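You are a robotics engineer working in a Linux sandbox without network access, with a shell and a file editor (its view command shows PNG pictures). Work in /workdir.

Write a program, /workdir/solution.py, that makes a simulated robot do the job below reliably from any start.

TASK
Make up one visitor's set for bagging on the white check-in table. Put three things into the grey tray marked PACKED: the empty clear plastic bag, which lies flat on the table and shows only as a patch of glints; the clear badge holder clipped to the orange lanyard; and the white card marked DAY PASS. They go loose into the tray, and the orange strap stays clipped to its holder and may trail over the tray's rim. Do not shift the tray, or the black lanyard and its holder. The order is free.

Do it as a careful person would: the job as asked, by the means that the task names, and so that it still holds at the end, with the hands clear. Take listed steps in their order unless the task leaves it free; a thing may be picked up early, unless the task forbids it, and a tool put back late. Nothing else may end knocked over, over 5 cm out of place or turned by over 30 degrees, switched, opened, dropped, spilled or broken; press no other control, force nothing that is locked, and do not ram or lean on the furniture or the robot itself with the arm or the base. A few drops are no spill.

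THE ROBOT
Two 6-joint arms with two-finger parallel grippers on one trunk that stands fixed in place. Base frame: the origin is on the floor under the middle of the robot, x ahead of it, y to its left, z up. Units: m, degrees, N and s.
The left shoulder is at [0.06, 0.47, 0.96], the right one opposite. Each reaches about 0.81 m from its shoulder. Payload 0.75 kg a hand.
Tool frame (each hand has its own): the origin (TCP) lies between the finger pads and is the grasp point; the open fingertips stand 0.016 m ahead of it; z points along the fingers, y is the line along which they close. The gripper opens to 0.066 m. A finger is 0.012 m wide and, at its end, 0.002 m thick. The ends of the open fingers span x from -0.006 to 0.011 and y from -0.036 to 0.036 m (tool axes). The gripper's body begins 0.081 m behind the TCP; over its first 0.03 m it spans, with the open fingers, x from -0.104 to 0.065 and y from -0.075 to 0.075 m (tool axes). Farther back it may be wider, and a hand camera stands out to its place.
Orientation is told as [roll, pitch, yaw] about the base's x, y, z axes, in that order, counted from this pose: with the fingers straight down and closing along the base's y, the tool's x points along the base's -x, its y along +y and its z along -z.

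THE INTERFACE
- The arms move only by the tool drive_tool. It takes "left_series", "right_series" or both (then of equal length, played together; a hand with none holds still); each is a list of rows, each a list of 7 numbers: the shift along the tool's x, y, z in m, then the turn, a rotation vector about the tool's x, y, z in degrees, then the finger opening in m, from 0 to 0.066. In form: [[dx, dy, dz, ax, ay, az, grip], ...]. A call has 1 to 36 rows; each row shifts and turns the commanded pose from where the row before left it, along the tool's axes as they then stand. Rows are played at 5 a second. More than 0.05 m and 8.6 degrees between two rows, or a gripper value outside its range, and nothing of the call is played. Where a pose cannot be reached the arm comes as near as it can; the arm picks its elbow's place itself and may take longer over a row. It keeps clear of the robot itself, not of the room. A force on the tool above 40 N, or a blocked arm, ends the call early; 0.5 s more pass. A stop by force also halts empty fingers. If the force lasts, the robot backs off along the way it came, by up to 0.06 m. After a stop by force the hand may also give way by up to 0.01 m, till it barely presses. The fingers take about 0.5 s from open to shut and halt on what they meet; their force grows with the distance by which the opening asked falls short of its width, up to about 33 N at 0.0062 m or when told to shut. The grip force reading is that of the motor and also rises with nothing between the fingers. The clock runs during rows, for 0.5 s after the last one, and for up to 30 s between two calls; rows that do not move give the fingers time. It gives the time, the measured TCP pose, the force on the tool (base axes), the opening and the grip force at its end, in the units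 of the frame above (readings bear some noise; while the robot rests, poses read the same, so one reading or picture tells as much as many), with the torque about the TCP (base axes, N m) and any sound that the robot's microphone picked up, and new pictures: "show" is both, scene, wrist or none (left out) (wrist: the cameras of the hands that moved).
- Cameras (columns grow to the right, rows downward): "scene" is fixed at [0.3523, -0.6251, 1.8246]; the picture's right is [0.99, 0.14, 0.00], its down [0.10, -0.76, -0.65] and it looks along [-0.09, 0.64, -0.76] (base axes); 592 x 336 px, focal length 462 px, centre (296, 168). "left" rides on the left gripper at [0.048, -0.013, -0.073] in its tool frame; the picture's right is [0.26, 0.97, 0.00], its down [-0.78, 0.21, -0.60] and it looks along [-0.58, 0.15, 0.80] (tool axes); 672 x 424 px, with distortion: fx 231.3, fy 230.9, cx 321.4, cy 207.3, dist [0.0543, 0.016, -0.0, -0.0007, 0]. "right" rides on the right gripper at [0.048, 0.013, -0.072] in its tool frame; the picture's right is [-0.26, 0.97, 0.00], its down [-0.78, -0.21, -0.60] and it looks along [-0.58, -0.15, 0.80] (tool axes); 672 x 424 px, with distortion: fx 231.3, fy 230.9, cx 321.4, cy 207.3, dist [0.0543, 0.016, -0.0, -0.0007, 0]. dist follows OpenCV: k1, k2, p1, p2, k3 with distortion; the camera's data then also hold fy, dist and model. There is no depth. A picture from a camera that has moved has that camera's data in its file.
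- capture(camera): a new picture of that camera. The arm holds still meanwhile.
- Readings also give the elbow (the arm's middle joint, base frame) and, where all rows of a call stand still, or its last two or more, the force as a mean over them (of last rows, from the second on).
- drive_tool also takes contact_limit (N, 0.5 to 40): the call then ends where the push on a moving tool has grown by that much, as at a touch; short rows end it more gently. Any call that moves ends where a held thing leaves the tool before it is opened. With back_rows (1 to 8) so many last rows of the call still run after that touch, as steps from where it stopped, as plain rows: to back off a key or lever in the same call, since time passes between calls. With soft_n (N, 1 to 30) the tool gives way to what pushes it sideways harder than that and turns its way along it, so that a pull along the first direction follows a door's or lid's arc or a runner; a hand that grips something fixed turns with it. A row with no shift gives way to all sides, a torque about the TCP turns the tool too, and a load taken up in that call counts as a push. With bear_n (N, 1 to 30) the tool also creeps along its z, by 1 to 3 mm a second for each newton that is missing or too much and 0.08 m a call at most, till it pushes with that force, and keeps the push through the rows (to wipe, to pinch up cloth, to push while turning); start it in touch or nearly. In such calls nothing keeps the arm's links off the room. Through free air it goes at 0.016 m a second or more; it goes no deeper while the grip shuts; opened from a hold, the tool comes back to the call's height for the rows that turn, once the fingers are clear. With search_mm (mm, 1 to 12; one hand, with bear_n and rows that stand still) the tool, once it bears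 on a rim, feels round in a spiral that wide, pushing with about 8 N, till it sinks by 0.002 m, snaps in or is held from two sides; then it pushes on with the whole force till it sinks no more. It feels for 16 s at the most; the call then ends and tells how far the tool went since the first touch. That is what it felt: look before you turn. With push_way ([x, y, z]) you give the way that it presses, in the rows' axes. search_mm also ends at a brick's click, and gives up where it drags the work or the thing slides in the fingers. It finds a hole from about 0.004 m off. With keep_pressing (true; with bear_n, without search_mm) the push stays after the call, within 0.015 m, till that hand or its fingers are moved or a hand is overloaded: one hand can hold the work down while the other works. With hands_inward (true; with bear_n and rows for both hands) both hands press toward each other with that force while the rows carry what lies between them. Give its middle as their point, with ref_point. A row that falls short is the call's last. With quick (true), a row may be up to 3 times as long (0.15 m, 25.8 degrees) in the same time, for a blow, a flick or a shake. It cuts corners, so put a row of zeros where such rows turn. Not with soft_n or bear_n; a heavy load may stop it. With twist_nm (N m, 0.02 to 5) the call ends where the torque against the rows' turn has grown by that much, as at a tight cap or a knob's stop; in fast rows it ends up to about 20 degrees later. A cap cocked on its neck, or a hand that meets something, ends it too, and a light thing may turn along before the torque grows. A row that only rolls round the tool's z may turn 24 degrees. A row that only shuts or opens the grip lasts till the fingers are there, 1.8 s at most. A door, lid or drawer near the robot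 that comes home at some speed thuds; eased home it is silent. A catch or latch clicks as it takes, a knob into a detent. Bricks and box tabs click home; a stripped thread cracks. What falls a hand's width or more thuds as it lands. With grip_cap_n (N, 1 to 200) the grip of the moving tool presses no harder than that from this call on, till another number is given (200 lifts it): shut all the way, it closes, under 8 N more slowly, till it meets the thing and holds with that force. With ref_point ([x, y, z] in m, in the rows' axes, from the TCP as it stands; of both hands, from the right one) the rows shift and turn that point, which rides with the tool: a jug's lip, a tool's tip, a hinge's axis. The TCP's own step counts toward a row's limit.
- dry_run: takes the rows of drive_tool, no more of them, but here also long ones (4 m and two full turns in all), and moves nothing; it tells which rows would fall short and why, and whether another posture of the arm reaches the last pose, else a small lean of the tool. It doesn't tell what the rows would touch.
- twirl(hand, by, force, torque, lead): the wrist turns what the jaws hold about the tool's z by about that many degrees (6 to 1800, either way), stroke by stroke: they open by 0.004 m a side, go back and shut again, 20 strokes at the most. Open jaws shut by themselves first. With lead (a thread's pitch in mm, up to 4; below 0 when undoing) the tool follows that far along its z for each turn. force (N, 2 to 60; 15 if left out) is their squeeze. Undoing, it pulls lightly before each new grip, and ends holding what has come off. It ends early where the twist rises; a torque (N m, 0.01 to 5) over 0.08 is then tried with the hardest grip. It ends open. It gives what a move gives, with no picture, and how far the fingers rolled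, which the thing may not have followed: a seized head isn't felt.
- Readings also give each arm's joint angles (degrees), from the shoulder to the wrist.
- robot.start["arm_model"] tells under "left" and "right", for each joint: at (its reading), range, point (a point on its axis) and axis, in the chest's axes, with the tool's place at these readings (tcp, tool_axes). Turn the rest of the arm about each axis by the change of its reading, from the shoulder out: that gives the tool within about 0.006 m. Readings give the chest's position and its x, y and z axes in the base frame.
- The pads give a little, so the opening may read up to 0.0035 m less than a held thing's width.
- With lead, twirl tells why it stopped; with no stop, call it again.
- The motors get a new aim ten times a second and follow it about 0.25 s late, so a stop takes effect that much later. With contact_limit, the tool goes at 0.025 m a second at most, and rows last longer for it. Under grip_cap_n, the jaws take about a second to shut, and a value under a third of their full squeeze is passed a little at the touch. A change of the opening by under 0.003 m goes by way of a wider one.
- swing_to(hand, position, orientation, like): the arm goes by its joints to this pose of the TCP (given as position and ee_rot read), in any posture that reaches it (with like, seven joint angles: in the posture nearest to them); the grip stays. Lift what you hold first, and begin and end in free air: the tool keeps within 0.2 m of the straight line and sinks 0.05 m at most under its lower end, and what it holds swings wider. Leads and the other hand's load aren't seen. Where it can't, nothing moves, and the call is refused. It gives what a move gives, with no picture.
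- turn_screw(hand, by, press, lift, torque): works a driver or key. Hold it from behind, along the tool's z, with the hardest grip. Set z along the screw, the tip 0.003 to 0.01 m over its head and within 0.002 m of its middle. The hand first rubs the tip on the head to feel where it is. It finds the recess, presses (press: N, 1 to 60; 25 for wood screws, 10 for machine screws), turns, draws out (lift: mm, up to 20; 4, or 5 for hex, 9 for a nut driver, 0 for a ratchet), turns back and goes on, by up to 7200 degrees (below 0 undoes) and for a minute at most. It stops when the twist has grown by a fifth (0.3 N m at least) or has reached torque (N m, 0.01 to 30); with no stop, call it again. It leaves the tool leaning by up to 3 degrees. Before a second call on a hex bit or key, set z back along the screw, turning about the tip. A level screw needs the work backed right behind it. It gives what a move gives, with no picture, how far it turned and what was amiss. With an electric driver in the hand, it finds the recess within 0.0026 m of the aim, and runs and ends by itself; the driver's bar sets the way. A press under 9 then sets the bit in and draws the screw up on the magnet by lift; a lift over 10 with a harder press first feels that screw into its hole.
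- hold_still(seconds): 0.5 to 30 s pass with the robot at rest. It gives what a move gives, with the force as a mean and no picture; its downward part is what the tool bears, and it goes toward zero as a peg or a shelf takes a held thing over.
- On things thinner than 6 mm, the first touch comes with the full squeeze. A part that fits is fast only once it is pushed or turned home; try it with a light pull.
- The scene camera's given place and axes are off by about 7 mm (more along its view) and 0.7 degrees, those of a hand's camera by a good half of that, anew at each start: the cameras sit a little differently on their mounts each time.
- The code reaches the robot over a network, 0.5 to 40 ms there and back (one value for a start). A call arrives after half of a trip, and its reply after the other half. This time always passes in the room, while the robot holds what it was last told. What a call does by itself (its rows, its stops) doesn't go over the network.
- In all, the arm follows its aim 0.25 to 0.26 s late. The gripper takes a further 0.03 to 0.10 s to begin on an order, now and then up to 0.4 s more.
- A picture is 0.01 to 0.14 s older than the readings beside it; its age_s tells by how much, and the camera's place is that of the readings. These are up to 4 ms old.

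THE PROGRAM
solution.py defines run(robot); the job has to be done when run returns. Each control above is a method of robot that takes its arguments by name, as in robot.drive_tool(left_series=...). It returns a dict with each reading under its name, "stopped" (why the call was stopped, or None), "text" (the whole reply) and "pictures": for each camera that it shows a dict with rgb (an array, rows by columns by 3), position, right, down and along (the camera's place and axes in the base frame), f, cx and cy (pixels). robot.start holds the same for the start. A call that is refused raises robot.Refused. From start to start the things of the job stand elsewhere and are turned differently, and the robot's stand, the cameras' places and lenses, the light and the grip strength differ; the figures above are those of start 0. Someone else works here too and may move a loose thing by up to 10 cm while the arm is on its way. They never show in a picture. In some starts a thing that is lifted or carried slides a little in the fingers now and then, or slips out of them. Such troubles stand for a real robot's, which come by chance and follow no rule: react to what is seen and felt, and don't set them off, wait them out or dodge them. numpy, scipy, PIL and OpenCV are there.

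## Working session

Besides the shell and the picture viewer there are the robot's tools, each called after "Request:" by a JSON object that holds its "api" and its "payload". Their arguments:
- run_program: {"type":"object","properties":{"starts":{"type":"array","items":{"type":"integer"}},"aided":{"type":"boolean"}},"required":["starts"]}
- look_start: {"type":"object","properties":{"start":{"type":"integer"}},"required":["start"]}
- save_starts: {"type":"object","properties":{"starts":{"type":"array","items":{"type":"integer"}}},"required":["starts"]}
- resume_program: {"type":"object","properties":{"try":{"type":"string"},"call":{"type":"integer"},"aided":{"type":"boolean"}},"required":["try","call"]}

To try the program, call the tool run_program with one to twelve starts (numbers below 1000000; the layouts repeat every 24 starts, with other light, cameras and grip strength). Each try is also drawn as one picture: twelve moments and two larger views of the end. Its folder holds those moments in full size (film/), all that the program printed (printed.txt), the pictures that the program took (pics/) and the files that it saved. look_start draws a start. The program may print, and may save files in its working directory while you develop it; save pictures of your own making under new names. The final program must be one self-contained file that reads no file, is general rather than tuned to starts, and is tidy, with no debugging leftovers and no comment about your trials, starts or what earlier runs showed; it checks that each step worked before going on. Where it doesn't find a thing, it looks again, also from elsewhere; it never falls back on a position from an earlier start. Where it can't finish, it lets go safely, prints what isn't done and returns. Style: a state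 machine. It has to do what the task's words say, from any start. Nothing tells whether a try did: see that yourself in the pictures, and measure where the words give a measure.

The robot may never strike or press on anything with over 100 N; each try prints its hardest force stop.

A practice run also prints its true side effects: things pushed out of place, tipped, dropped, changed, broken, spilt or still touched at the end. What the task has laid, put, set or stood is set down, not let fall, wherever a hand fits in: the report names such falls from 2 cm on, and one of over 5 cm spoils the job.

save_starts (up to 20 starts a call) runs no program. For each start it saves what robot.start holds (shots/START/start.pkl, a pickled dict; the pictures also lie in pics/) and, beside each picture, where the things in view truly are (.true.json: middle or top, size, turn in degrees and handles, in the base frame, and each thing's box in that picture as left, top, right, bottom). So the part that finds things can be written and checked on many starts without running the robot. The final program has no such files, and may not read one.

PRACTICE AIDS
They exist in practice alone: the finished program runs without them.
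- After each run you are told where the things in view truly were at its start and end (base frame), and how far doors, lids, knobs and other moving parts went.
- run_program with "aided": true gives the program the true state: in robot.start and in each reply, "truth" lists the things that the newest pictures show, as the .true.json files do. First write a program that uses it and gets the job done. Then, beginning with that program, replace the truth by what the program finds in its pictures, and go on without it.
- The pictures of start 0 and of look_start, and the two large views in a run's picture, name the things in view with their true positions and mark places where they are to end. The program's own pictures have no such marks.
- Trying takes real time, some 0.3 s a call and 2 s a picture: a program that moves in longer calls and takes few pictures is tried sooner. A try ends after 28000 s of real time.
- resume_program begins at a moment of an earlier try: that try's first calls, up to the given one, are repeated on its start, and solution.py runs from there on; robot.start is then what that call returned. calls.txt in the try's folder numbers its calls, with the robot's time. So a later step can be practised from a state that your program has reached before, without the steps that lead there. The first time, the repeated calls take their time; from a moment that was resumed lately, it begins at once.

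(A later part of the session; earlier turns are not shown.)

View /workdir/v/a.png

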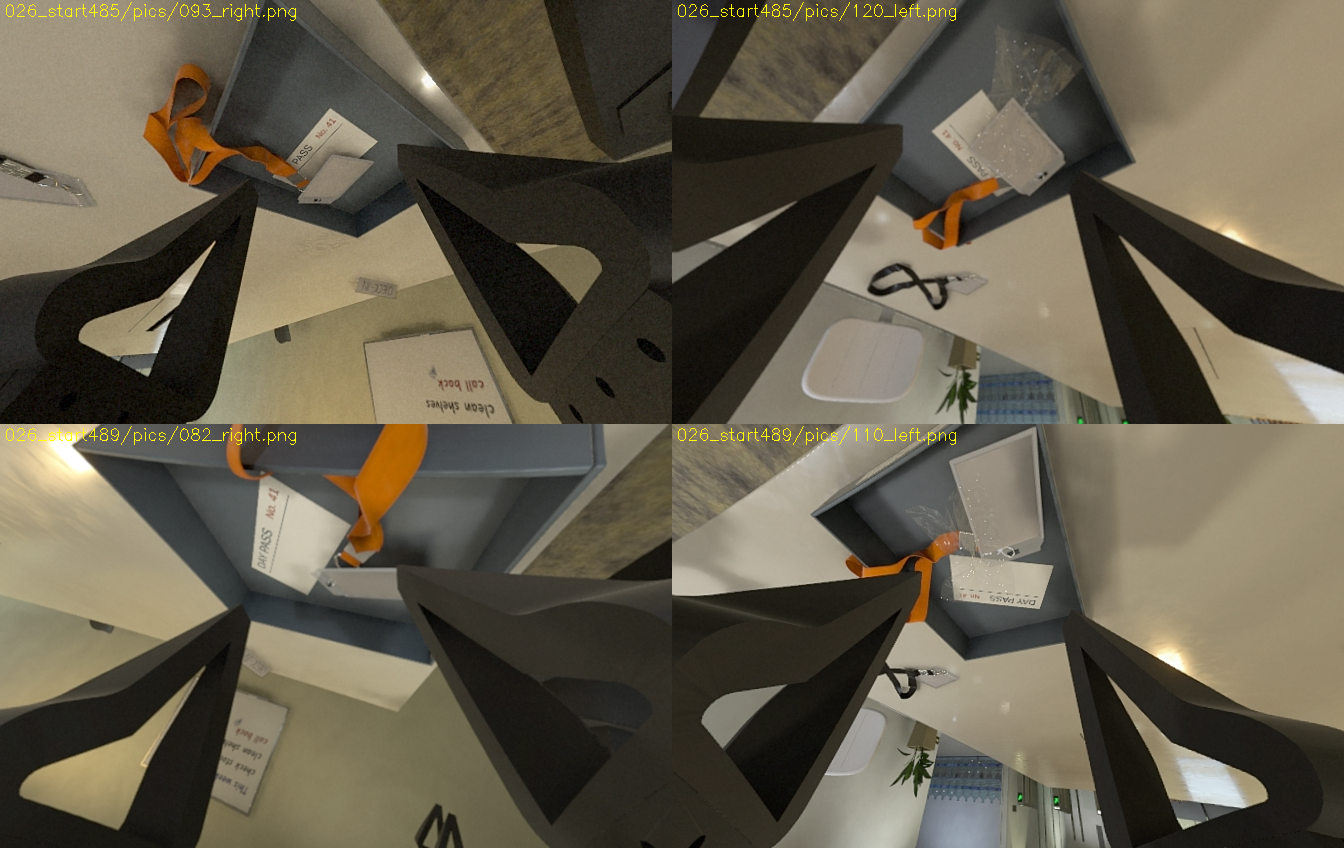

